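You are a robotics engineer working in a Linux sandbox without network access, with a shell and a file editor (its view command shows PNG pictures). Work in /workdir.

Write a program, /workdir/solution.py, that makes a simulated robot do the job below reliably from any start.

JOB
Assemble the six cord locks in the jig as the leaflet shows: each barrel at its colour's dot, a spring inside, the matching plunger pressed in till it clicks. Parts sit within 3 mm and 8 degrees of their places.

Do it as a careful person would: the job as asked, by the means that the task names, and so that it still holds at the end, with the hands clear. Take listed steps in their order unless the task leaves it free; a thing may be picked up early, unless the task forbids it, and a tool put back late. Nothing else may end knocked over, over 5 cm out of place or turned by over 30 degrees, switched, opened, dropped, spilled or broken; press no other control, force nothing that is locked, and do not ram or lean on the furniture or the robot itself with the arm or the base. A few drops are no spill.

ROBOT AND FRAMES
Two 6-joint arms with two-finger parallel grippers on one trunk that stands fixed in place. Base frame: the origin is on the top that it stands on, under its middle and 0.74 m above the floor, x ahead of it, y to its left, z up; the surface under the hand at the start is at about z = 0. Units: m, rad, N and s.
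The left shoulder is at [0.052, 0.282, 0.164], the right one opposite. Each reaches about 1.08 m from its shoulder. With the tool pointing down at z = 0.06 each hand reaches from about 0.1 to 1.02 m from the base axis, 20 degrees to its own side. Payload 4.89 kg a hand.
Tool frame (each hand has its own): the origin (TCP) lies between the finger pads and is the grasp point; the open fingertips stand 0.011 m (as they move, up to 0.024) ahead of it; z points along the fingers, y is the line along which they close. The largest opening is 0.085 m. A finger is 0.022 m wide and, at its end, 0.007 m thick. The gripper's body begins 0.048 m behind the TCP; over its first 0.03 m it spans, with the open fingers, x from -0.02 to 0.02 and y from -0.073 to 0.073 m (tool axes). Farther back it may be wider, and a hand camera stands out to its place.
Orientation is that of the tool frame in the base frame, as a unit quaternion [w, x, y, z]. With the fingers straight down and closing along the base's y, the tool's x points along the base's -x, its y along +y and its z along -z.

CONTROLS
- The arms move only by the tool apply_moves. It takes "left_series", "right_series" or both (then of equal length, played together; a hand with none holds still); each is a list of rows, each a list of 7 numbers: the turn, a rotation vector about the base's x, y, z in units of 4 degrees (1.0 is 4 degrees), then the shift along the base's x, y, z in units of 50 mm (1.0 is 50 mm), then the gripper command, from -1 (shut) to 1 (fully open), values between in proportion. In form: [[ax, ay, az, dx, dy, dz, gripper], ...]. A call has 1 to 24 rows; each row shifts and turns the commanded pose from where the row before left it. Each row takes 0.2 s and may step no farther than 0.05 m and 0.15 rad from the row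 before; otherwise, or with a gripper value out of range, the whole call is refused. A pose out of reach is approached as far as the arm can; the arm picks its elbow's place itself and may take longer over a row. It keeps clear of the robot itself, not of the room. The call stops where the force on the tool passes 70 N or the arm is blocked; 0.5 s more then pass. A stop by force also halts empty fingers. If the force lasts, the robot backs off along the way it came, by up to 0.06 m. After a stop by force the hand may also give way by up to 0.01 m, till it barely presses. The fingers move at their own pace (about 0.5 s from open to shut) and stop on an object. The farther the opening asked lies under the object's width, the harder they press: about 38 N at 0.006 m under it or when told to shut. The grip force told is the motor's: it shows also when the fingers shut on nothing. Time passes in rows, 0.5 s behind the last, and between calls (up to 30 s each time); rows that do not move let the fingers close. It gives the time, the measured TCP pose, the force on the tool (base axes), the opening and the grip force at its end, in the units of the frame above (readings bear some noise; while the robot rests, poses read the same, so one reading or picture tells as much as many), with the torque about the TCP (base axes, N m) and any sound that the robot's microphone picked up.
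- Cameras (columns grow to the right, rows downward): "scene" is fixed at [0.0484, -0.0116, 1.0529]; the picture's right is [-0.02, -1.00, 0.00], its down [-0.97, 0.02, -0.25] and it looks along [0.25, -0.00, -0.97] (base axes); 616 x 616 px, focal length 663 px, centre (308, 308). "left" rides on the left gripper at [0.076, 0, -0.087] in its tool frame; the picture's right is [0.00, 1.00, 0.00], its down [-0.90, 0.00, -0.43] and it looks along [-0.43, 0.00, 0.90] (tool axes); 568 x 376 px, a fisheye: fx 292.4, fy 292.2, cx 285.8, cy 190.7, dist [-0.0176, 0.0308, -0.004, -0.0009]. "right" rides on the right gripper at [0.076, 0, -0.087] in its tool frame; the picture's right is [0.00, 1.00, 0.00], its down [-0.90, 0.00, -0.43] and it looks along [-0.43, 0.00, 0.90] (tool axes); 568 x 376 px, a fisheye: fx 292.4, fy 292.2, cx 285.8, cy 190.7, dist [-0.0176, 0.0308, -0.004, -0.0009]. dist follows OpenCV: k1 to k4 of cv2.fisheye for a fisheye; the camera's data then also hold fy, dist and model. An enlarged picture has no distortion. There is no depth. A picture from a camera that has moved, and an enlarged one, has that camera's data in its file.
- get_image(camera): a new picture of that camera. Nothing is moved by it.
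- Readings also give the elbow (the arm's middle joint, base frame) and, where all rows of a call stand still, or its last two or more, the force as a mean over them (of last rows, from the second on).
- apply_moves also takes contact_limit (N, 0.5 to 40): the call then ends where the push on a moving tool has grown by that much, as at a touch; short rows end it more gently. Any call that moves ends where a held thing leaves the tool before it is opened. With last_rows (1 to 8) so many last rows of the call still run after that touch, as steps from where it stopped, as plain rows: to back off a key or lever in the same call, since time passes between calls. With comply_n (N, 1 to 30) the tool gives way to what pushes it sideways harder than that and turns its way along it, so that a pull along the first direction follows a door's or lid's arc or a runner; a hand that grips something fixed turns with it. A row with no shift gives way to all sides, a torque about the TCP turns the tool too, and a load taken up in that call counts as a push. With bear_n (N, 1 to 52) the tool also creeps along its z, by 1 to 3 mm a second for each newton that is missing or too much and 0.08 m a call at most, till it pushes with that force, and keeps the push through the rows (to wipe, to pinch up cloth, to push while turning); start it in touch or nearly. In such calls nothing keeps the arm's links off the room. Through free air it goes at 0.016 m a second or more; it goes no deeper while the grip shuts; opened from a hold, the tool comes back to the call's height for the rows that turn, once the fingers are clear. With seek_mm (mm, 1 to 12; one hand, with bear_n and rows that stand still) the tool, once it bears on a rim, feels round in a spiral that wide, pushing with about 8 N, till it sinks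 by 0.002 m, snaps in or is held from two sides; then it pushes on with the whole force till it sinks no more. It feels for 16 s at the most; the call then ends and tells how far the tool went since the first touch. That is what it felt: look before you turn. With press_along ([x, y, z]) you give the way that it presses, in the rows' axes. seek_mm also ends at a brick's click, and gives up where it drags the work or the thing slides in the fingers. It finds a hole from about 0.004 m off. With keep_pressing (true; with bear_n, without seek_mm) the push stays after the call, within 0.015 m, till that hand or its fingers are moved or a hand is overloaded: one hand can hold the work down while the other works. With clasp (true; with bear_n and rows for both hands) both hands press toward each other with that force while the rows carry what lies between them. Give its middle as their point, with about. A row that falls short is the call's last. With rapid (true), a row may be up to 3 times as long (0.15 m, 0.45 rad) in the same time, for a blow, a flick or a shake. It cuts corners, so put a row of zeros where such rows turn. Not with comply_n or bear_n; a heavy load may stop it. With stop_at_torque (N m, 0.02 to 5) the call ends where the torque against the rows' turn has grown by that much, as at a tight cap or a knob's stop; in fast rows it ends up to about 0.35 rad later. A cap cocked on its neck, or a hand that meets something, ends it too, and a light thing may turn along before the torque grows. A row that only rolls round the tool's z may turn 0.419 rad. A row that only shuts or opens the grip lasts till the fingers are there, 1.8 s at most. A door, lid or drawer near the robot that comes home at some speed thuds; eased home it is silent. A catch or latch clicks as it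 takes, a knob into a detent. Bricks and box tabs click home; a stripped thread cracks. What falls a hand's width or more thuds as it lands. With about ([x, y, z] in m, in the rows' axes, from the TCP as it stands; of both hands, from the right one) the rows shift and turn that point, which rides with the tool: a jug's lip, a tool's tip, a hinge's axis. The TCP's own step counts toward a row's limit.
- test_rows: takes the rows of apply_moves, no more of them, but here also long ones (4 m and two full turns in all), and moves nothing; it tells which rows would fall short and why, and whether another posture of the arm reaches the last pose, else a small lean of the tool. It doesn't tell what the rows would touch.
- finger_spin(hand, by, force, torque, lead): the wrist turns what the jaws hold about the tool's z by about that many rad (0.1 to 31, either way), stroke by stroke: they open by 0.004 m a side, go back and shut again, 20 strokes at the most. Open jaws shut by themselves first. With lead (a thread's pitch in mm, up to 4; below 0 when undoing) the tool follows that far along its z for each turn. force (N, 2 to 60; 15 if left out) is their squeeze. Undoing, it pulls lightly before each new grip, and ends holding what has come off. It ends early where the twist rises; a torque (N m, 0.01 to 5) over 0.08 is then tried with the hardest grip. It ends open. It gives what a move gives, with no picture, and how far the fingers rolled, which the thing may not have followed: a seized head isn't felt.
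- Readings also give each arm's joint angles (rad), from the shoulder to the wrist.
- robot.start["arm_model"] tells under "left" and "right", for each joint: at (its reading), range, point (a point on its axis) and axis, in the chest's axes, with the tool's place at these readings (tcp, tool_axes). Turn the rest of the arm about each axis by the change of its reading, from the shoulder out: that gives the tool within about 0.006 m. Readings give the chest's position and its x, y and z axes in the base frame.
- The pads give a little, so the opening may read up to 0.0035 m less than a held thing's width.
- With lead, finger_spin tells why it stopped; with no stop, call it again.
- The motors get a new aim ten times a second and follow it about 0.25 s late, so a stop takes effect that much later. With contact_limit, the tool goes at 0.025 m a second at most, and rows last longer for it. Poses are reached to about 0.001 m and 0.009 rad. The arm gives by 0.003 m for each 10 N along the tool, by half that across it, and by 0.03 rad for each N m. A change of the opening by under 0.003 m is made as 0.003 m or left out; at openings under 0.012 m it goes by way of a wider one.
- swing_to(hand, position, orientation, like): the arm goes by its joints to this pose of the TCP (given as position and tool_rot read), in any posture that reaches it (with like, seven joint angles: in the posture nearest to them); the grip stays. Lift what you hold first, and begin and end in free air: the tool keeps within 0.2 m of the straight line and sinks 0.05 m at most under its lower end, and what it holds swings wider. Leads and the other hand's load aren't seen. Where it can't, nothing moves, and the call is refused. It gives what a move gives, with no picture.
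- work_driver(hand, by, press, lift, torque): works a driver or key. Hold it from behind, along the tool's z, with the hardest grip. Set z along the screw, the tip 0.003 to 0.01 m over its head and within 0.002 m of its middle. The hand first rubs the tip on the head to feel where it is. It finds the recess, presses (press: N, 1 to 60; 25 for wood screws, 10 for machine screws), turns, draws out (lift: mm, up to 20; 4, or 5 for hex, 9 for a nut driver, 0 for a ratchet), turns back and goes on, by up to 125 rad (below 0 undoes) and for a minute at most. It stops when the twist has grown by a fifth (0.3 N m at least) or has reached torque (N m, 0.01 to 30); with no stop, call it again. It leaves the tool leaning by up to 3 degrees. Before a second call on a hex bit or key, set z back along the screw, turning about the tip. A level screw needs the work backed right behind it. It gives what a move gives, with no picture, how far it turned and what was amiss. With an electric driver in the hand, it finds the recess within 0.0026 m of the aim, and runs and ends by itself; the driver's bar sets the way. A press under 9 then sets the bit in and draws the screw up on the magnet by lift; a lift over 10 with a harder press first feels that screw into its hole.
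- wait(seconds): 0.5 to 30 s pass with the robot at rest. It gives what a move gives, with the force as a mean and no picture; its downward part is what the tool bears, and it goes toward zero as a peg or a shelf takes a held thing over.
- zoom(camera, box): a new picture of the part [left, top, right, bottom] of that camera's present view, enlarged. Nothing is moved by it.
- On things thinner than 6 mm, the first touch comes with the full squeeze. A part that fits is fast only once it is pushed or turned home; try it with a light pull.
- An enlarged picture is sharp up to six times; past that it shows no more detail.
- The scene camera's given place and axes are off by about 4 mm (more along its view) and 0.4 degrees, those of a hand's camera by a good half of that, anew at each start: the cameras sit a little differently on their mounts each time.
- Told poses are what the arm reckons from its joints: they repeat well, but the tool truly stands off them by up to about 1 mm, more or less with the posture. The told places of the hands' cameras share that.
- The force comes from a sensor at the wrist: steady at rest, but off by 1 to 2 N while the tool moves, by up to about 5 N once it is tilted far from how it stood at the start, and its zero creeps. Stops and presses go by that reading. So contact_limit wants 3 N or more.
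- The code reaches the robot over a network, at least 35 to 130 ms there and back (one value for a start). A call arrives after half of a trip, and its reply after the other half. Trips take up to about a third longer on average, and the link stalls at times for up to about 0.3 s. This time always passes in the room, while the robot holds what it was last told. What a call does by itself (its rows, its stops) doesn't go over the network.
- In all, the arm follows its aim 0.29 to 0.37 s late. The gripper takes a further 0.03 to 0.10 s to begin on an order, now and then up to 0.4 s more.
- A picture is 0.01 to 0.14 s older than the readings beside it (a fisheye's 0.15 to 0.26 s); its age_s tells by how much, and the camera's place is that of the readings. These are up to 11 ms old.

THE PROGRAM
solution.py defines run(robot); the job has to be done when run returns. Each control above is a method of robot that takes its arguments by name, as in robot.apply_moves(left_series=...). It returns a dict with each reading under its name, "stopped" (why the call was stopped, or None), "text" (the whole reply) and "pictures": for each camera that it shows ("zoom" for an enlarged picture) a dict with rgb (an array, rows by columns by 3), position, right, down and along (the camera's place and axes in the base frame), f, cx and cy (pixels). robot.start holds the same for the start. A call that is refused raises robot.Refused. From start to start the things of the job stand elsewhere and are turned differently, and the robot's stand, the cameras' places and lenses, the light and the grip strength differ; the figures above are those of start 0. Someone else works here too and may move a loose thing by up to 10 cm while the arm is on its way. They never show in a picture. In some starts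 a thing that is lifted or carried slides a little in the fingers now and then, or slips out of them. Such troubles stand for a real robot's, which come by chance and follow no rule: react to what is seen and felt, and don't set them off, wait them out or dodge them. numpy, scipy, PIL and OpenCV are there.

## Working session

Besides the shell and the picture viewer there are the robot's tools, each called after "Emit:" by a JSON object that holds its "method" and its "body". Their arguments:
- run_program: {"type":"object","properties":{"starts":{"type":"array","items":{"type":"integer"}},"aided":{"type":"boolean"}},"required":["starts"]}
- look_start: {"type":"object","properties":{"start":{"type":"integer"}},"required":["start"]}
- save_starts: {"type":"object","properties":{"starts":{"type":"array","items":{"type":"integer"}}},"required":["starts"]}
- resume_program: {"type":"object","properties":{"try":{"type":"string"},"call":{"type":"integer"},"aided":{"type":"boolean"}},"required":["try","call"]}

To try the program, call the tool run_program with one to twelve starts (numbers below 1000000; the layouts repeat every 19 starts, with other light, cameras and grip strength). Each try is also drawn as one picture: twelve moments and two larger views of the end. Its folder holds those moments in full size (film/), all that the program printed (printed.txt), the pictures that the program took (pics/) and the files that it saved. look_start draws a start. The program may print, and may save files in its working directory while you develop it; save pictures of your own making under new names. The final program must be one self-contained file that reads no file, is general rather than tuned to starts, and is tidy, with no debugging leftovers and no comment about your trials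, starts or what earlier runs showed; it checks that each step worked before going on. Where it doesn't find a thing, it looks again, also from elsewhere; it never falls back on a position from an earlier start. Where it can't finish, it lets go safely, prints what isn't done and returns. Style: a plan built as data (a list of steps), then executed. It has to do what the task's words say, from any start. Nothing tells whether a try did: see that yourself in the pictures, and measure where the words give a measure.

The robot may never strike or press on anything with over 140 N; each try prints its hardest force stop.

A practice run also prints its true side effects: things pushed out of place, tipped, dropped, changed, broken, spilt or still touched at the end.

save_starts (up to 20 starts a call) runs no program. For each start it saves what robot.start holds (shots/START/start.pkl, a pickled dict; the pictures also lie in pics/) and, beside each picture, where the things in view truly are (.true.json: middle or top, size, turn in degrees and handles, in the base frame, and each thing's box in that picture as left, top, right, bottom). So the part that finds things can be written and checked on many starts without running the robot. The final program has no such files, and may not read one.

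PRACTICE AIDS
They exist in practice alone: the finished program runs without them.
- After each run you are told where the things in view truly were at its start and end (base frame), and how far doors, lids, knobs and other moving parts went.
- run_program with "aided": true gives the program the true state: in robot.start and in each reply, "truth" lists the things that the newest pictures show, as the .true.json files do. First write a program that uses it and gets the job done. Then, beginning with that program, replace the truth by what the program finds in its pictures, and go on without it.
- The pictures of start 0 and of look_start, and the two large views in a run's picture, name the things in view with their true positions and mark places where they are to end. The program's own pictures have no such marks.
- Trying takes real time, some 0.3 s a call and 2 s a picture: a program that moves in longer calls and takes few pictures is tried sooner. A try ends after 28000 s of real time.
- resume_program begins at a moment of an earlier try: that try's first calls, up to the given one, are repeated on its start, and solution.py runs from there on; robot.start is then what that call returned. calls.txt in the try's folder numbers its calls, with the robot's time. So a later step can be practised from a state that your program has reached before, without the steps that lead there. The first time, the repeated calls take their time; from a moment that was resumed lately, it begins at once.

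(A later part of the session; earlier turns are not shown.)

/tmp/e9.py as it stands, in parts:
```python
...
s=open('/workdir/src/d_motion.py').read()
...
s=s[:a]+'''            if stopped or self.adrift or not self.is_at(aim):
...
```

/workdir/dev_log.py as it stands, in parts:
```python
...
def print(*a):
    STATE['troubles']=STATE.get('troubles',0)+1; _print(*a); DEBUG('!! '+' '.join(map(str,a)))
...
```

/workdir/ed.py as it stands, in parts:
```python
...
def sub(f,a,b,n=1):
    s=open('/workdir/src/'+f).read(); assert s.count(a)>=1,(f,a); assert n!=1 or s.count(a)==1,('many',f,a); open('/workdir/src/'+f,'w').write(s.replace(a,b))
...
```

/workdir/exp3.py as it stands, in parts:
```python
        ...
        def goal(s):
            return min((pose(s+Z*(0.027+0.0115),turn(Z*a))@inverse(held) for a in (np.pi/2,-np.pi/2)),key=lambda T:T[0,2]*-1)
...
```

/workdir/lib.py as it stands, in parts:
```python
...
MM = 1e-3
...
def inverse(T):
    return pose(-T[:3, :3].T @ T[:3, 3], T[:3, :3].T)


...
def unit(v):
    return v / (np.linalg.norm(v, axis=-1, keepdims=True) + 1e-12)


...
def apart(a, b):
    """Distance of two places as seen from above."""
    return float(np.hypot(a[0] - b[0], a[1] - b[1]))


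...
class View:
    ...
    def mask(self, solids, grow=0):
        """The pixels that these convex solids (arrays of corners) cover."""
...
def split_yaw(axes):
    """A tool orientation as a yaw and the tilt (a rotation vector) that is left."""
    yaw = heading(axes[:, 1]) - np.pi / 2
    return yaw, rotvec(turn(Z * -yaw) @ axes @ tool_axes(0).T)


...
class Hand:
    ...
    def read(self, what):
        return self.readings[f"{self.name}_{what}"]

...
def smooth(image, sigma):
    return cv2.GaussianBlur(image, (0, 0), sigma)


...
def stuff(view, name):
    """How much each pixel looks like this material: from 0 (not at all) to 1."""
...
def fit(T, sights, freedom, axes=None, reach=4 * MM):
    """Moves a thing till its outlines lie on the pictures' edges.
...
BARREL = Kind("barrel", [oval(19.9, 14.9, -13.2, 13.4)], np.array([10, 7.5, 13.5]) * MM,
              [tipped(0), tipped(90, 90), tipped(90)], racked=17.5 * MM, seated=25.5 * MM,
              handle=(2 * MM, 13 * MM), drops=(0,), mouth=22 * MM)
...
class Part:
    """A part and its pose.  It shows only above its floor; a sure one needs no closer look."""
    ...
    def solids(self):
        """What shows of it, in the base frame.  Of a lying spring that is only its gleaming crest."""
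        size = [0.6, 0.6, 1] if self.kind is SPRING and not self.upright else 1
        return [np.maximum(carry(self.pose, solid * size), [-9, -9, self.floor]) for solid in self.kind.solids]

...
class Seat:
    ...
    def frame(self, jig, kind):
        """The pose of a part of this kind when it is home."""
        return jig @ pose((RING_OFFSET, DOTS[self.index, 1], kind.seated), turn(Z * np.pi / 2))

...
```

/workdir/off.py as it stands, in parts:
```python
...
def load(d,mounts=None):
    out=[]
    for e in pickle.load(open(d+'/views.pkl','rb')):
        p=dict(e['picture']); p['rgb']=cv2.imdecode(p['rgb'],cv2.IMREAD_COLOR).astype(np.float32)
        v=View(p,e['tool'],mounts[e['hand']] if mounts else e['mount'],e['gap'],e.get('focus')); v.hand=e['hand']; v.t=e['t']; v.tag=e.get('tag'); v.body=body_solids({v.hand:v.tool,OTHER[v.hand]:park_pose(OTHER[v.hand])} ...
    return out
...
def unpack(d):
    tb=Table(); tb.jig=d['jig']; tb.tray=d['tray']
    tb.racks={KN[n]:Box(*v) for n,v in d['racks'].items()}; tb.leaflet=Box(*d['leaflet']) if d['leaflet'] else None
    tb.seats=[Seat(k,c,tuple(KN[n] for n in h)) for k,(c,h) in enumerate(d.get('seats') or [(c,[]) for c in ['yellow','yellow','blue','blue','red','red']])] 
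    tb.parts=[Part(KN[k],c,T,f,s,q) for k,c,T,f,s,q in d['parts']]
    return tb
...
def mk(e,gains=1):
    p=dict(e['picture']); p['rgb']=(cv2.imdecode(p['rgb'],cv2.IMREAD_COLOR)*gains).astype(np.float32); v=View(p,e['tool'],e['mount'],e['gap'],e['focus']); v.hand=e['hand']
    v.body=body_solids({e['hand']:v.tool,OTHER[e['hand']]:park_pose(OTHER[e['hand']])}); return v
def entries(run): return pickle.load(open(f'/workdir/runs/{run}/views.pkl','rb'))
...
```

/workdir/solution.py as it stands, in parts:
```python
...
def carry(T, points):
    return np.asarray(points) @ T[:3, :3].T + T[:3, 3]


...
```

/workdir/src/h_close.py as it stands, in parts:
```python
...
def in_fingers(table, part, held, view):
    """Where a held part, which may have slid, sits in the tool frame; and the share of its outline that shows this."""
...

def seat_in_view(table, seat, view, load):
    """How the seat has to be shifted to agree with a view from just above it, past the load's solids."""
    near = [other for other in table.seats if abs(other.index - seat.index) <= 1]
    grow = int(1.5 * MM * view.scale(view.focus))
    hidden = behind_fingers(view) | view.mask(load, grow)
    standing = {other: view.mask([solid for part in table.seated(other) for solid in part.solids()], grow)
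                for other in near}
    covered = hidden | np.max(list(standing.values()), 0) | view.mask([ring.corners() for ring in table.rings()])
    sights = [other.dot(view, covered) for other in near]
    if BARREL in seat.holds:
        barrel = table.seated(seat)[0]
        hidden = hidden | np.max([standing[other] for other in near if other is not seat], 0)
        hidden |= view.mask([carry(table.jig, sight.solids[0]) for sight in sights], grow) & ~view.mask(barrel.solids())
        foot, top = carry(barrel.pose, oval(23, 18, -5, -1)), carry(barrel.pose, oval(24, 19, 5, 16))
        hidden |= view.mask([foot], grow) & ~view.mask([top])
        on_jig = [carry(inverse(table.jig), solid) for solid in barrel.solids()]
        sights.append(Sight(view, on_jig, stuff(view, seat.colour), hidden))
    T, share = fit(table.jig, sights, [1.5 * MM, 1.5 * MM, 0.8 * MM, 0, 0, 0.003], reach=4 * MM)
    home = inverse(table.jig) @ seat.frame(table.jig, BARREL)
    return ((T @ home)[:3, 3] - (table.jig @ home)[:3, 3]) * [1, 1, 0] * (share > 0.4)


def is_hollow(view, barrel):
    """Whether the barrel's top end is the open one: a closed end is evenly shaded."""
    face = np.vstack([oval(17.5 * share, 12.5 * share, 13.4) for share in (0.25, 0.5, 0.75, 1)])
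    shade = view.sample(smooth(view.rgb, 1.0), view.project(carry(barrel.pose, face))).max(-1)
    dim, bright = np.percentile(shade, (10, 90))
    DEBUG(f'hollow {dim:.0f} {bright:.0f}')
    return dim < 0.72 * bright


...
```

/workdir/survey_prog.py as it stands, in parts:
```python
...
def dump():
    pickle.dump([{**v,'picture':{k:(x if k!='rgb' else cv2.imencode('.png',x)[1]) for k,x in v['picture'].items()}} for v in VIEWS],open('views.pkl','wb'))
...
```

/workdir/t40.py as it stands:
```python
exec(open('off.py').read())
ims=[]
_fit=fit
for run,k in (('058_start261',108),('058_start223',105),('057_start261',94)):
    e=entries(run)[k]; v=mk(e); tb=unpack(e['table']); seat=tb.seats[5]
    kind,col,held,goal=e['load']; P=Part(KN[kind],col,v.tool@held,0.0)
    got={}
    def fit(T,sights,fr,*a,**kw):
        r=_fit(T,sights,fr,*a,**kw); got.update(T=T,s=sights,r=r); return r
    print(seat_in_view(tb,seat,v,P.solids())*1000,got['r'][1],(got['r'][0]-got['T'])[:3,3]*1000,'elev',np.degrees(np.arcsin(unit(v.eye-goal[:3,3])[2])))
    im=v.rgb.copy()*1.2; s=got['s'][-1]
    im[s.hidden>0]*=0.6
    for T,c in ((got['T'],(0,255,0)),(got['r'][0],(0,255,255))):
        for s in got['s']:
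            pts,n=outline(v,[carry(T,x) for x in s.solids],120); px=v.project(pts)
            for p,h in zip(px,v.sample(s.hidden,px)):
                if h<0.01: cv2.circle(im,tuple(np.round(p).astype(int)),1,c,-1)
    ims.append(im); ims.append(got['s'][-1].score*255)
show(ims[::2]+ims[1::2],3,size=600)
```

View /workdir/v/a.png

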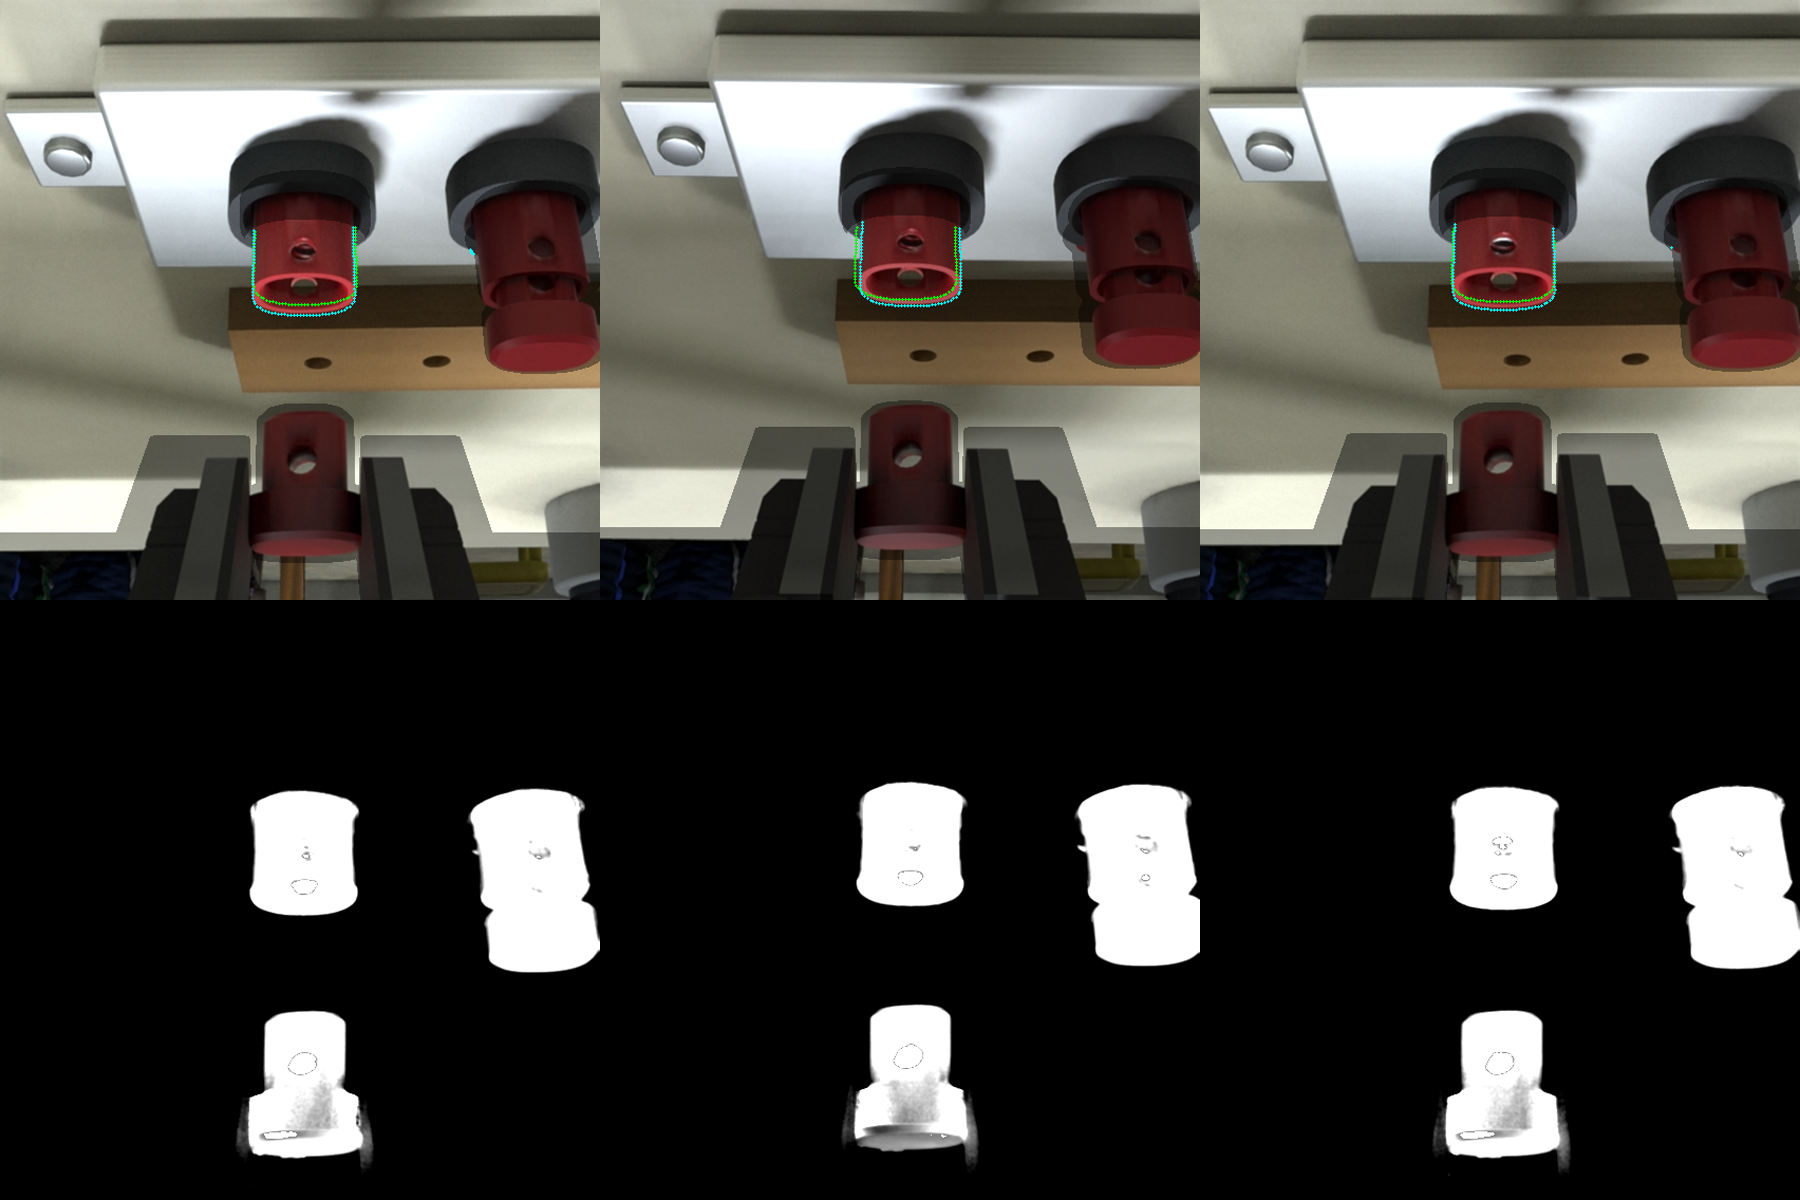

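```bash
cd /workdir; cat > t37.py <<'E'
exec(open('off.py').read())
src=open('src/h_close.py').read(); a=src.index('def seat_in_view'); b=src.index('def is_hollow')
code=src[a:b].replace('def seat_in_view(table, seat, view, load)','def siv(table, seat, view, load, fz, how)').replace('0.8 * MM, 0, 0, 0.003','fz * MM, 0, 0, 0.003').replace('stuff(view, seat.colour), hidden','how(view, barrel), hidden')
exec(code)
HUES={'red':(1,-2,1),'blue':(-1,0,1),'yellow':(0,1,-1)}
def old(view,b): return stuff(view,b.colour)
def lin(view,b):
    p=smooth(view.rgb,0.8)@np.array(HUES[b.colour],np.float32)
    return p/max(np.median(p[view.mask(b.solids())>0]),5)
V=((0.3,old),(0.8,old),(0.3,lin),(0.8,lin)); out=[]
runs=sorted(glob.glob('runs/03[0278]*/views.pkl')+glob.glob('runs/0[45]*/views.pkl'))
for f in runs[int(sys.argv[1])::2]:
    run=f.split('/')[1]
    try: E=entries(run)
    except Exception as ex: continue
    for k,e in enumerate(E):
        if e['tag']!='line_up' or not e['load']: continue
        tb=unpack(e['table']); v=mk(e); kind,col,held,goal=e['load']
        seat=min(tb.seats,key=lambda s:apart(s.frame(tb.jig,BARREL)[:3,3],goal[:3,3]))
        P=Part(KN[kind],col,v.tool@held,0.0)
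        h,share=in_fingers(tb,P,held,v)
        if share>0.5: P=replace(P,pose=v.tool@h)
        y,t=split_yaw(v.tool[:3,:3])
        out.append((run,k,kind,seat.index,e['hand'],y,t[1],np.array([siv(tb,seat,v,P.solids(),*z)[:2]*1000 for z in V])))
pickle.dump(out,open(f'/tmp/siv{sys.argv[1]}.pkl','wb'))
E
time (python3 t37.py 0 & python3 t37.py 1; wait)
cat > t38.py <<'E'
import pickle,numpy as np
np.set_printoptions(precision=2,suppress=True,linewidth=200)
R=pickle.load(open('/tmp/siv0.pkl','rb'))+pickle.load(open('/tmp/siv1.pkl','rb'))
print(len(R),'no fit',np.sum([~r[7].any(1) for r in R],0))
rows=[]
for r in R:
    if r[2]!='plunger': continue
    ref=[q[7] for q in R if q[0]==r[0] and q[4]==r[4] and q[2]!='plunger' and abs(q[6])<0.3 and q[7].any()]
    if len(ref)<2 or not r[7].any(): continue
    d=r[7]-np.median(ref,0); u=np.array([np.cos(r[5]),np.sin(r[5])])
    rows.append((np.degrees(r[6]),d@u,r[7]@u,r,d@[-u[1],u[0]]))
for lo,hi in ((-90,-44),(-44,-33),(-33,-15),(-15,15),(15,34),(34,90)):
    S=[x for x in rows if lo<=x[0]<hi]
    if S: D=np.array([x[1] for x in S]); print(lo,hi,len(S),'mean',D.mean(0),'sd',D.std(0),'max',abs(D).max(0),'across',np.array([x[4] for x in S]).std(0))
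for x in rows:
    if abs(x[1]).max()>1.5: print(x[3][:5],int(np.degrees(x[3][5])),int(x[0]),x[1],x[2])
for r in R:
    if r[0][-3:] in('261','223') and r[2]=='plunger' and r[3]==5: print(r[:2],r[7].ravel())
E
python3 t38.py
```

```text
756 no fit [11 11 11 11]
-90 -44 21 mean [0.51 0.39 0.7  0.34] sd [0.6  0.4  0.8  0.43] max [1.87 1.09 2.5  1.25] across [0.49 0.49 0.49 0.49]
-44 -33 82 mean [0.44 0.33 0.4  0.29] sd [0.59 0.47 0.52 0.47] max [2.44 1.56 1.8  1.65] across [0.43 0.45 0.43 0.46]
-33 -15 4 mean [0.24 0.1  0.26 0.12] sd [0.36 0.31 0.34 0.32] max [0.7  0.42 0.71 0.46] across [0.37 0.39 0.34 0.32]
-15 15 54 mean [0.03 0.07 0.02 0.03] sd [0.18 0.33 0.2  0.43] max [0.68 0.82 0.58 1.09] across [0.2  0.22 0.22 0.25]
15 34 8 mean [0.12 0.04 0.39 0.42] sd [0.44 0.46 0.97 0.97] max [0.82 0.97 2.56 2.64] across [0.19 0.18 0.27 0.27]
34 90 43 mean [ 0.03  0.03 -0.05 -0.07] sd [0.52 0.5  0.43 0.43] max [1.81 1.67 1.18 1.15] across [0.44 0.47 0.45 0.47]
('037_start1027', 76, 'plunger', 4, 'right') 89 20 [0.19 0.12 2.56 2.64] [-0.11 -0.11  2.26  2.23]
('043_start114', 107, 'plunger', 0, 'right') 0 -40 [1.51 0.76 1.76 0.81] [ 0.65 -0.14  0.91 -0.05]
('051_start243', 78, 'plunger', 1, 'left') 0 -50 [1.87 1.05 2.37 1.25] [1.86 1.04 2.4  1.29]
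('052_start243', 60, 'plunger', 1, 'left') 0 -50 [1.41 0.76 1.9  0.98] [1.47 0.84 1.97 1.07]
('057_start261', 94, 'plunger', 5, 'right') -180 -40 [1.97 0.89 1.27 0.51] [2.94 1.86 2.24 1.48]
('057_start261', 112, 'plunger', 5, 'right') -180 -40 [1.67 0.7  0.97 0.31] [2.65 1.67 1.94 1.28]
('058_start261', 108, 'plunger', 5, 'right') -180 -40 [2.44 0.99 1.8  0.77] [3.75 2.3  3.11 2.08]
('037_start1033', 76, 'plunger', 1, 'right') 0 -49 [1.39 0.85 2.5  0.52] [ 0.71  0.16  1.85 -0.13]
('057_start247', 88, 'plunger', 5, 'right') 0 -39 [1.06 1.56 1.16 1.65] [-0.61 -0.15 -0.51 -0.04]
('058_start223', 105, 'plunger', 5, 'right') -179 -39 [1.99 1.15 1.38 0.8 ] [2.29 1.45 1.68 1.11]
('058_start223', 128, 'plunger', 5, 'left') -90 42 [ 1.81  1.67 -0.03 -0.21] [1.92 1.92 0.1  0.1 ]
('057_start261', 94) [-2.94 -0.07 -1.86 -0.08 -2.24 -0.02 -1.48 -0.03]
('057_start261', 112) [-2.65  0.02 -1.67  0.01 -1.94  0.07 -1.28  0.06]
('057_start261', 133) [ 0.28 -0.26  0.29 -0.26  0.26 -0.26  0.25 -0.26]
('058_start261', 108) [-3.75  0.28 -2.3   0.26 -3.11  0.32 -2.08  0.31]
('058_start261', 126) [-0.08  0.06 -0.06  0.06 -0.12  0.06 -0.14  0.06]
('058_start223', 105) [-2.29 -0.96 -1.45 -0.97 -1.68 -0.93 -1.11 -0.93]
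('058_start223', 128) [-0.49 -1.92 -0.49 -1.92  0.54 -0.1   0.54 -0.1 ]
('058_start223', 138) [ 0.    0.25  0.02  0.04  0.05  0.21  0.07 -0.04]
real	1m13.342s
user	2m16.652s
sys	0m2.610s
```

```bash
cd /workdir; python3 - <<'E'
from ed import *
sub('h_close.py','''    T, share = fit(table.jig, sights, [1.5 * MM, 1.5 * MM, 0.8 * MM, 0, 0, 0.003], reach=4 * MM)
    home = inverse(table.jig) @ seat.frame(table.jig, BARREL)
''','''    # Seen from low down, a slight error of height would pass for a large shift.
    height = 1.6 * MM * (1 - unit(view.eye - seat.frame(table.jig, BARREL)[:3, 3])[2] ** 2)
    T, share = fit(table.jig, sights, [1.5 * MM, 1.5 * MM, height, 0, 0, 0.003], reach=4 * MM)
    home = inverse(table.jig) @ seat.frame(table.jig, BARREL)
''')
E
sed -i "s/.replace('0.8 \* MM, 0, 0, 0.003','fz \* MM, 0, 0, 0.003')/.replace('height, 0, 0, 0.003','fz * MM or height, 0, 0, 0.003')/; s/V=((0.3,old),(0.8,old),(0.3,lin),(0.8,lin))/V=((0.3,old),(0,old),(0,lin))/" t37.py; grep -c "or height" t37.py; (python3 t37.py 0 & python3 t37.py 1; wait); python3 t38.py
```

```text
1
756 no fit [11 11 11]
-90 -44 21 mean [0.51 0.35 0.21] sd [0.6  0.35 0.38] max [1.87 1.09 0.86] across [0.49 0.49 0.49]
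-44 -33 82 mean [0.44 0.31 0.28] sd [0.59 0.45 0.47] max [2.44 1.58 1.69] across [0.43 0.43 0.43]
-33 -15 4 mean [0.24 0.07 0.15] sd [0.36 0.31 0.36] max [0.7  0.42 0.59] across [0.37 0.36 0.35]
-15 15 54 mean [0.03 0.03 0.01] sd [0.18 0.18 0.2 ] max [0.68 0.68 0.61] across [0.2  0.2  0.22]
15 34 8 mean [0.12 0.12 0.4 ] sd [0.44 0.43 0.95] max [0.82 0.79 2.54] across [0.19 0.19 0.27]
34 90 43 mean [ 0.03  0.03 -0.05] sd [0.52 0.52 0.43] max [1.81 1.81 1.17] across [0.44 0.44 0.45]
('037_start1027', 76, 'plunger', 4, 'right') 89 20 [0.19 0.2  2.54] [-0.11 -0.1   2.26]
('043_start114', 107, 'plunger', 0, 'right') 0 -40 [1.51 0.61 0.68] [ 0.65 -0.24 -0.18]
('051_start243', 78, 'plunger', 1, 'left') 0 -50 [1.87 0.68 0.76] [1.86 0.67 0.79]
('057_start261', 94, 'plunger', 5, 'right') -180 -40 [1.97 0.42 0.18] [2.94 1.39 1.15]
('057_start261', 112, 'plunger', 5, 'right') -180 -40 [1.67 0.27 0.02] [2.65 1.24 0.99]
('058_start261', 108, 'plunger', 5, 'right') -180 -40 [2.44 0.46 0.31] [3.75 1.77 1.62]
('057_start247', 88, 'plunger', 5, 'right') 0 -39 [1.06 1.58 1.69] [-0.61 -0.08  0.02]
('058_start223', 105, 'plunger', 5, 'right') -179 -39 [1.99 0.79 0.56] [2.29 1.09 0.86]
('058_start223', 128, 'plunger', 5, 'left') -90 42 [ 1.81  1.81 -0.03] [1.92 1.92 0.1 ]
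('057_start261', 94) [-2.94 -0.07 -1.39 -0.08 -1.15 -0.03]
('057_start261', 112) [-2.65  0.02 -1.24 -0.   -0.99  0.06]
('057_start261', 133) [ 0.28 -0.26  0.28 -0.26  0.26 -0.26]
('058_start261', 108) [-3.75  0.28 -1.77  0.26 -1.62  0.31]
('058_start261', 126) [-0.08  0.06 -0.09  0.06 -0.12  0.06]
('058_start223', 105) [-2.29 -0.96 -1.09 -0.97 -0.86 -0.93]
('058_start223', 128) [-0.49 -1.92 -0.49 -1.92  0.54 -0.1 ]
('058_start223', 138) [ 0.    0.25  0.03 -0.02  0.08 -0.11]
```

```bash
cd /workdir; python3 - <<'E'
from ed import *
sub('h_close.py','''    # Seen from low down, a slight error of height would pass for a large shift.
    height = 1.6 * MM * (1 - unit(view.eye - seat.frame(table.jig, BARREL)[:3, 3])[2] ** 2)
    T, share = fit(table.jig, sights, [1.5 * MM, 1.5 * MM, height, 0, 0, 0.003], reach=4 * MM)
    home = inverse(table.jig) @ seat.frame(table.jig, BARREL)
    return ((T @ home)[:3, 3] - (table.jig @ home)[:3, 3]) * [1, 1, 0] * (share > 0.4)
''','''    place = seat.frame(table.jig, BARREL)[:3, 3]
    # Seen from low down, a slight error of height would pass for a large shift.
    height = 1.6 * MM * (1 - unit(view.eye - place)[2] ** 2)
    T, share = fit(table.jig, sights, [1.5 * MM, 1.5 * MM, height, 0, 0, 0.003], reach=4 * MM)
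    return (carry(T @ inverse(table.jig), place) - place) * [1, 1, 0] * (share > 0.4)
''')
E
python3 t40.py; ./final.sh; python3 t_static.py; md5sum solution.py; wc -l solution.py; grep -n "DEBUG\|pickle\|open(\|truth" solution.py; cp solution.py final_v4.py; rm -rf src_v4; cp -r src src_v4; cat src/b_body.py src/c_camera.py src/d_motion.py
```

```text
[-1.766  0.261  0.   ] 0.8953488372093024 [-1.662  0.24   1.517] elev 29.814515761243033
[-1.094 -0.972  0.   ] 0.8961038961038961 [-1.058 -0.979  0.912] elev 30.265338068864875
[-1.391 -0.079  0.   ] 0.8974358974358975 [-1.324 -0.092  1.142] elev 29.72175184111357
unused top []
unused methods ['__str__']
undefined top k
undefined top x
undefined top y
undefined top z
attrs never read []
120 False False False
792f54332bb280191244950ee8b9b303  solution.py
2044 solution.py


# ---------------------------------------------------------------- the robot's shape

SIDE = {"left": 1, "right": -1}
OTHER = {"left": "right", "right": "left"}
FULL_GAP = 0.085
PAD_HALF, PAD_LENGTH, PAD_THICK, PAD_CORNER = 0.011, 0.03735, 0.0066, 0.0048
UPPER_ARM, FOREARM, ARM_OFFSET, WRIST_LINK, TOOL_LENGTH, SHOULDER_Z = 0.425, 0.392, 0.134, 0.1, 0.242, 0.163
JOINT_RANGE = np.array([[-2.96, 2.96], [-1.65, 1.95], [0.3, 2.86], [-1.15, 4.76], [0.0, 2.96], [-3.05, 3.05]])
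MAST = [Box(pose((0, 0, 0.02)), (0.05, 0.05, 0.06), 0.04),
        Box(pose((-0.025, 0, 0.089)), (0.095, 0.026, 0.011)),
        capsule((0, 0, 0.1), (-0.165, 0, 0.85), 0.02),
        Box(pose((-0.12, 0, 0.88)), (0.08, 0.07, 0.07), 0.02)]


def tip(gap):
    """How far the fingertips stand ahead of the TCP at this opening."""
    return np.sqrt(0.0575 ** 2 - (gap / 2 - 0.0057) ** 2) - 0.0331


def pad_outline(gap):
    """The corners of a pad's face as (x, z) in the tool frame."""
    arc = np.linspace(0, np.pi / 2, 6)
    corner = np.c_[PAD_HALF - PAD_CORNER * (1 - np.cos(arc)), tip(gap) - PAD_CORNER * (1 - np.sin(arc))]
    root = tip(gap) - PAD_LENGTH
    return np.vstack([[[PAD_HALF, root]], corner, corner[::-1] * [-1, 1], [[-PAD_HALF, root]]])


@lru_cache(maxsize=None)
def hand_balls(gap):
    """The gripper and its camera as balls in the tool frame."""
    y, end, outline = gap / 2, tip(gap), pad_outline(gap)
    finger = [balls_along((a[0], face, a[1]), (b[0], face, b[1]), 0, 0.005)
              for a, b in zip(outline, outline[1:]) for face in (y, y + PAD_THICK)]
    for x in (-0.0045, 0.0045):
        finger.append(balls_along((x, y + 0.0095, end - 0.007), (x, y + 0.0095, end - 0.04), 0.0035, 0.005))
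    for x in (-0.013, 0, 0.013):
        finger.append(balls_along((x, y + 0.007, end - 0.044), (x, 0.013, -0.064), 0.0075, 0.01))
    for x in (-0.008, 0.008):
        finger.append(balls_along((x, y + 0.025, end - 0.05), (x, 0.056 + 0.09 * gap, -0.076 - 0.2 * gap), 0.008, 0.01))
    finger = np.vstack(finger)
    body = [balls_along((0, -0.022, -0.068), (0, 0.022, -0.068), 0.022, 0.015),
            balls_along((0, 0, -0.11), (0, 0, -0.15), 0.043, 0.02),
            balls_along((0.082, -0.006, -0.099), (0.082, 0.006, -0.099), 0.019, 0.012),
            balls_along((0.04, 0, -0.12), (0.07, 0, -0.105), 0.009, 0.01),
            balls_along((-0.044, 0, -0.092), (-0.044, 0, -0.11), 0.021, 0.01)]
    return np.vstack([finger, finger * [1, -1, 1, 1], *body])


def arm_base(name):
    return np.array([0.06, 0.42 * SIDE[name], 0])


def arm_posture(name, T):
    """Joint angles and link capsules (from, to, radius) for a tool pose, or None out of reach."""
    side, base = SIDE[name], arm_base(name)
    along = T[:3, 2]
    wrist = T[:3, 3] - TOOL_LENGTH * along
    if apart(wrist, base) < ARM_OFFSET + 0.01:
        return None
    azimuth = heading(wrist - base) + side * np.arcsin(ARM_OFFSET / apart(wrist, base))
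    out = np.array([np.cos(azimuth), np.sin(azimuth), 0])
    inward = -side * cross(Z, out)
    link = unit(-side * cross(along, inward))
    hub = base + Z * SHOULDER_Z
    reach = wrist - WRIST_LINK * link - hub
    r, h = reach @ out, reach[2]
    bend = (r * r + h * h - UPPER_ARM ** 2 - FOREARM ** 2) / (2 * UPPER_ARM * FOREARM)
    if abs(bend) > 1:
        return None
    elbow = np.arccos(bend)
    lift = np.arctan2(r, h) - np.arctan2(FOREARM * np.sin(elbow), UPPER_ARM + FOREARM * bend)
    pitch = lift + elbow - np.arctan2(-link[2], link @ out)
    roll = side * np.arctan2(cross(link, T[:3, 0]) @ along, -link @ T[:3, 0])
    joints = np.array([-side * wrap(azimuth), lift, elbow, wrap(pitch - 1.8) + 1.8,
                       np.arccos(np.clip(along @ inward, -1, 1)), roll])
    knee = hub + UPPER_ARM * (np.sin(lift) * out + np.cos(lift) * Z)
    root = hub + r * out + h * Z
    links = [(base + 0.06 * Z, hub + 0.02 * Z, 0.062),
             (hub + 0.04 * inward, hub + 0.15 * inward, 0.062),
             (hub + 0.138 * inward, knee + 0.138 * inward, 0.052),
             (knee + 0.02 * inward, knee + 0.15 * inward, 0.06),
             (knee + 0.007 * inward, root + 0.007 * inward, 0.042),
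             (root - 0.01 * inward, root + 0.12 * inward, 0.042),
             (root + ARM_OFFSET * inward - 0.015 * link, wrist, 0.042),
             (wrist - 0.02 * along, wrist + 0.09 * along, 0.042)]
    return joints, links


def joint_margin(joints):
    return float(min(np.min(joints - JOINT_RANGE[:, 0]), np.min(JOINT_RANGE[:, 1] - joints)))


def body_solids(tools):
    """Convex solids that cover the mast and the arms' lower links, for these tool poses."""
    globe = unit(np.array([v for v in product((-1, 0, 1), repeat=3) if any(v)], float)) * 1.1
    rim = turn(np.outer(np.arange(16), Z) * np.pi / 8) @ X
    solids = [MAST[1].corners(), np.vstack([0.047 * rim, 0.04 * rim + 0.03 * Z])]
    for name, T in tools.items():
        solids.append(arm_base(name) + np.vstack([0.078 * rim, 0.065 * rim + 0.1 * Z]))
        if posture := arm_posture(name, T):
            solids += [np.vstack([a + radius * globe, b + radius * globe]) for a, b, radius in posture[1][:4]]
    return solids


def link_balls(links):
    share = np.linspace(0, 1, 9)[:, None]
    return np.vstack([np.c_[a + share * (b - a), np.full(len(share), radius)] for a, b, radius in links])


def link_gap(balls, links):
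    """The least gap between balls and links."""
    gaps = []
    for a, b, radius in links:
        share = np.clip((balls[:, :3] - a) @ (b - a) / ((b - a) @ (b - a)), 0, 1)
        gaps.append(np.min(np.linalg.norm(balls[:, :3] - a - share[:, None] * (b - a), axis=1) - balls[:, 3]) - radius)
    return min(gaps)


# ---------------------------------------------------------------- cameras

CAMERA_TILT = np.arctan2(0.4305, 0.9026)
CAMERA_MOUNT = pose((0.076, 0, -0.087), turn(Y * -CAMERA_TILT) @ np.array([Y, -X, Z]).T)


class View:
    """A picture, the place of the camera that took it, and the hand that carried the camera."""

    def __init__(self, picture, tool, mount, gap, focus=None):
        self.tool, self.mount, self.gap = tool, mount, gap
        self.rgb = picture["rgb"]
        self.size = np.array(self.rgb.shape[1::-1])
        self.focal = np.array([picture["f"], picture.get("fy", picture["f"])])
        self.centre = np.array([picture["cx"], picture["cy"]])
        self.warp = None
        if picture.get("model") == "fisheye":
            angle = np.linspace(0, 1.45, 146)
            self.warp = angle, angle * np.polyval([*picture["dist"][::-1], 1], angle ** 2)
        self.frame = tool @ mount
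        self.eye = self.frame[:3, 3]
        self.focus = self.at_height(self.size / 2, 0) if focus is None else focus
        self.body, self.layers = [], {}

    def project(self, points):
        p = (np.asarray(points) - self.eye) @ self.frame[:3, :3]
        if self.warp is None:
            return self.centre + self.focal * p[..., :2] / np.maximum(p[..., 2:], 1e-3)
        side = np.linalg.norm(p[..., :2], axis=-1, keepdims=True) + 1e-12
        return self.centre + self.focal * p[..., :2] / side * np.interp(np.arctan2(side, p[..., 2:]), *self.warp)

    def rays(self, pixels):
        p = (np.asarray(pixels, float) - self.centre) / self.focal
        ahead = np.ones_like(p[..., :1])
        if self.warp is not None:
            side = np.linalg.norm(p, axis=-1, keepdims=True) + 1e-12
            angle = np.interp(side, *self.warp[::-1])
            p, ahead = p / side * np.sin(angle), np.cos(angle)
        return unit(np.concatenate([p, ahead], -1)) @ self.frame[:3, :3].T

    def at_height(self, pixels, z):
        """Where the rays through these pixels come down to the height z."""
        rays = self.rays(pixels)
        return self.eye + rays * (z - self.eye[2]) / np.minimum(rays[..., 2:], -1e-3)

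    def scale(self, point):
        """Pixels per metre at this point."""
        across = unit(cross(self.frame[:3, 1], point - self.eye))
        return float(np.linalg.norm(self.project(point + MM * across) - self.project(point))) / MM

    def shows(self, pixels, margin=0):
        return np.all((pixels >= margin) & (pixels <= self.size - 1 - margin), axis=-1)

    def mask(self, solids, grow=0):
        """The pixels that these convex solids (arrays of corners) cover."""
        out = np.zeros(self.rgb.shape[:2], np.uint8)
        for solid in solids:
            ahead = solid[(solid - self.eye) @ self.frame[:3, 2] > 0.01]
            if len(ahead) > 2:
                hull = cv2.convexHull(np.clip(self.project(ahead), -2e4, 2e4).astype(np.float32))
                cv2.fillConvexPoly(out, np.round(hull * 8).astype(np.int32), 1, cv2.LINE_8, 3)
        if grow:
            out = cv2.dilate(out, cv2.getStructuringElement(cv2.MORPH_ELLIPSE, (2 * grow + 1,) * 2))
        return out

    def sample(self, image, pixels):
        where = [pixels[..., 1], pixels[..., 0]]
        if image.ndim == 2:
            return map_coordinates(image, where, order=1, mode="nearest", output=np.float32)
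        return np.stack([self.sample(image[..., k], pixels) for k in range(image.shape[2])], -1)


# ---------------------------------------------------------------- moving the hands

ROW_SHIFT, ROW_TURN, MOST_ROWS = 0.05, 4 * DEG, 24
STRIDE, SWIVEL = 0.04, 0.14


def split_yaw(axes):
    """A tool orientation as a yaw and the tilt (a rotation vector) that is left."""
    yaw = heading(axes[:, 1]) - np.pi / 2
    return yaw, rotvec(turn(Z * -yaw) @ axes @ tool_axes(0).T)


def line(a, b, laps=0, stride=STRIDE):
    """Poses from a (left out) to b, a row apart; the yaw goes so many laps the long way round."""
    (yaw, tilt), (end_yaw, end_tilt) = split_yaw(a[:3, :3]), split_yaw(b[:3, :3])
    spin = wrap(end_yaw - yaw) + 2 * np.pi * laps
    step = b[:3, 3] - a[:3, 3]
    count = int(max(np.linalg.norm(step) / stride, np.hypot(spin, np.linalg.norm(end_tilt - tilt)) / SWIVEL)) + 1
    return [pose(a[:3, 3] + s * step, turn(Z * (yaw + s * spin)) @ turn(tilt + s * (end_tilt - tilt)) @ tool_axes(0))
            for s in np.arange(1, count + 1) / count]


class Hand:
    """One arm with its gripper and camera.  It reports where it is when a snap is heard."""

    def __init__(self, robot, name, readings, report_snap):
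        self.robot, self.name, self.readings, self.report_snap = robot, name, readings, report_snap
        self.lens = robot.start["pictures"][name]
        self.mount, self.mount_share, self.gains = CAMERA_MOUNT, 0.0, np.ones(3, np.float32)
        self.aim = self.pose
        self.trail = []         # the poses of its last route
        self.asked = FULL_GAP
        self.rested = True
        self.adrift = False     # after a push, the commanded pose is not known till the next free move

    def read(self, what):
        return self.readings[f"{self.name}_{what}"]

    @property
    def pose(self):
        w, *xyz = self.read("tool_rot")
        return pose(self.read("position"), Rotation.from_quat([*xyz, w]).as_matrix())

    @property
    def gap(self):
        return self.read("finger_gap")

    def take_in(self, reply):
        self.readings.update(reply)
        if "snap" in str(reply.get("heard")):
            self.report_snap(self.read("position"))
        return reply["stopped"]

    def send(self, rows, **options):
        """Plays the rows; returns why they were stopped, if they were."""
        grip = float(np.clip(2 * self.asked / FULL_GAP - 1, -1, 1))
        series = [[*map(float, row), grip] for row in rows]
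        self.rested = False
        return self.take_in(self.robot.apply_moves(**{f"{self.name}_series": series}, **options))

    def follow(self, poses, **options):
        """Goes through the poses, or as far as it gets; returns why it was stopped, if it was."""
        for first in range(0, len(poses), MOST_ROWS):
            rows, aim = [], self.aim
            for T in poses[first:first + MOST_ROWS]:
                # The robot takes three decimals; what is rounded off goes into the next row.
                row = np.round([*rotvec(T[:3, :3] @ aim[:3, :3].T) / ROW_TURN, *(T[:3, 3] - aim[:3, 3]) / ROW_SHIFT], 3)
                aim = pose(aim[:3, 3] + row[3:] * ROW_SHIFT, turn(row[:3] * ROW_TURN) @ aim[:3, :3])
                rows.append(row)
            stopped = self.send(rows, **options)
            if stopped or self.adrift or not self.is_at(aim):
                self.rest()
            astray = stopped or not self.is_at(aim)
            if astray and not stopped and not self.adrift: DEBUG(f'SHORT {self.name} aim {aim[:3, 3] * 1000} {DESC(aim)} is {self.pose[:3, 3] * 1000} {DESC(self.pose)} J {np.round(self.read("joint angles"), 2).tolist()}')
            self.aim = self.pose if astray or self.adrift else aim
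            self.adrift = "contact_limit" in options and bool(stopped or self.adrift)
            if astray:
                return stopped

    def is_at(self, T):
        error = inverse(T) @ self.pose
        return np.linalg.norm(error[:3, 3]) < 3 * MM and np.linalg.norm(rotvec(error[:3, :3])) < 2 * DEG

    def move(self, T, stride=STRIDE, **options):
        return self.follow(line(self.aim, T, stride=stride), **options)

    def retrace(self):
        """Goes back along its last route."""
        nearest = np.argmin([np.linalg.norm(T - self.aim) for T in self.trail])
        self.follow(line(self.aim, self.trail[nearest]) + self.trail[:nearest][::-1])

    def bear(self, force, rows, twist=0.0, **options):
        """Pushes straight down with this force while it twists."""
        self.send([[0, 0, twist / rows / ROW_TURN, 0, 0, 0]] * rows, bear_n=force, press_along=[0, 0, -1], **options)
        self.aim, self.adrift = self.pose, True

    def grip(self, gap):
        if gap != self.asked:
            self.asked = gap
            self.send([[0] * 6])

    def nip(self, gap, most_push):
        """Closes toward this gap in small steps, till the jaws hold something or the hand is pushed."""
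        calm = np.array(self.read("force"))
        while self.asked > gap and self.read("finger_force") < 12:
            self.grip(self.asked - 3.3 * MM)
            DEBUG(f'nip asked {self.asked * 1000:.1f} gap {self.gap * 1000:.1f} F {self.read("finger_force")} {self.read("force")}')
            if np.linalg.norm(self.read("force") - calm) > most_push:
                break

    def rest(self):
        if not self.rested:
            self.take_in(self.robot.wait(seconds=0.5))
            self.rested = True

    def blind_view(self, tool=None):
        """What the camera would cover from this pose, without a picture taken."""
        return View(self.lens, self.pose if tool is None else tool, self.mount, self.gap)

    def look(self, points=None):
        """A picture: the whole of it, or enlarged to hold these points."""
        self.rest()
        if points is None:
            picture = self.robot.get_image(camera=self.name)["pictures"][self.name]
        else:
            view = self.blind_view()
            pixels = view.project(points)
            half = np.clip(np.ptp(pixels, axis=0).max() / 2, view.size[0] / 12, view.size[1] / 2 - 1)
            middle = np.clip((pixels.min(0) + pixels.max(0)) / 2, half, view.size - half)
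            box = [int(v) for v in (*(middle - half), *(middle + half))]
            picture = self.robot.zoom(camera=self.name, box=box)["pictures"]["zoom"]
        told = Rotation.from_matrix(np.c_[picture["right"], picture["down"], picture["along"]]).as_matrix()
        tool = pose(self.read("position"), told @ CAMERA_MOUNT[:3, :3].T)
        drift = inverse(self.aim) @ tool
        self.aim = self.aim @ pose(drift[:3, 3] / 2, turn(rotvec(drift[:3, :3]) / 2))
        picture = dict(picture, rgb=picture["rgb"] * self.gains)
        return View(picture, tool, self.mount, self.gap, None if points is None else np.mean(points, 0))


def viewpoint(point, yaw, slant, distance):
    """The tool pose whose camera sees the point clear of the fingers, this far off the plumb line."""
    off_axis = 13 * DEG
    axes = tool_axes(yaw, off_axis - slant)
    sight = axes @ [-np.sin(off_axis), 0, np.cos(off_axis)]
    return pose(point - distance * sight - axes @ CAMERA_MOUNT[:3, 3], axes)


def park_pose(name, inward=0.0):
    """High above the table, the shoulder turned inward by this angle."""
    azimuth = -SIDE[name] * inward
    return pose(arm_base(name) + turn(Z * azimuth) @ [0.32, -SIDE[name] * ARM_OFFSET, 0.58], tool_axes(azimuth))
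```

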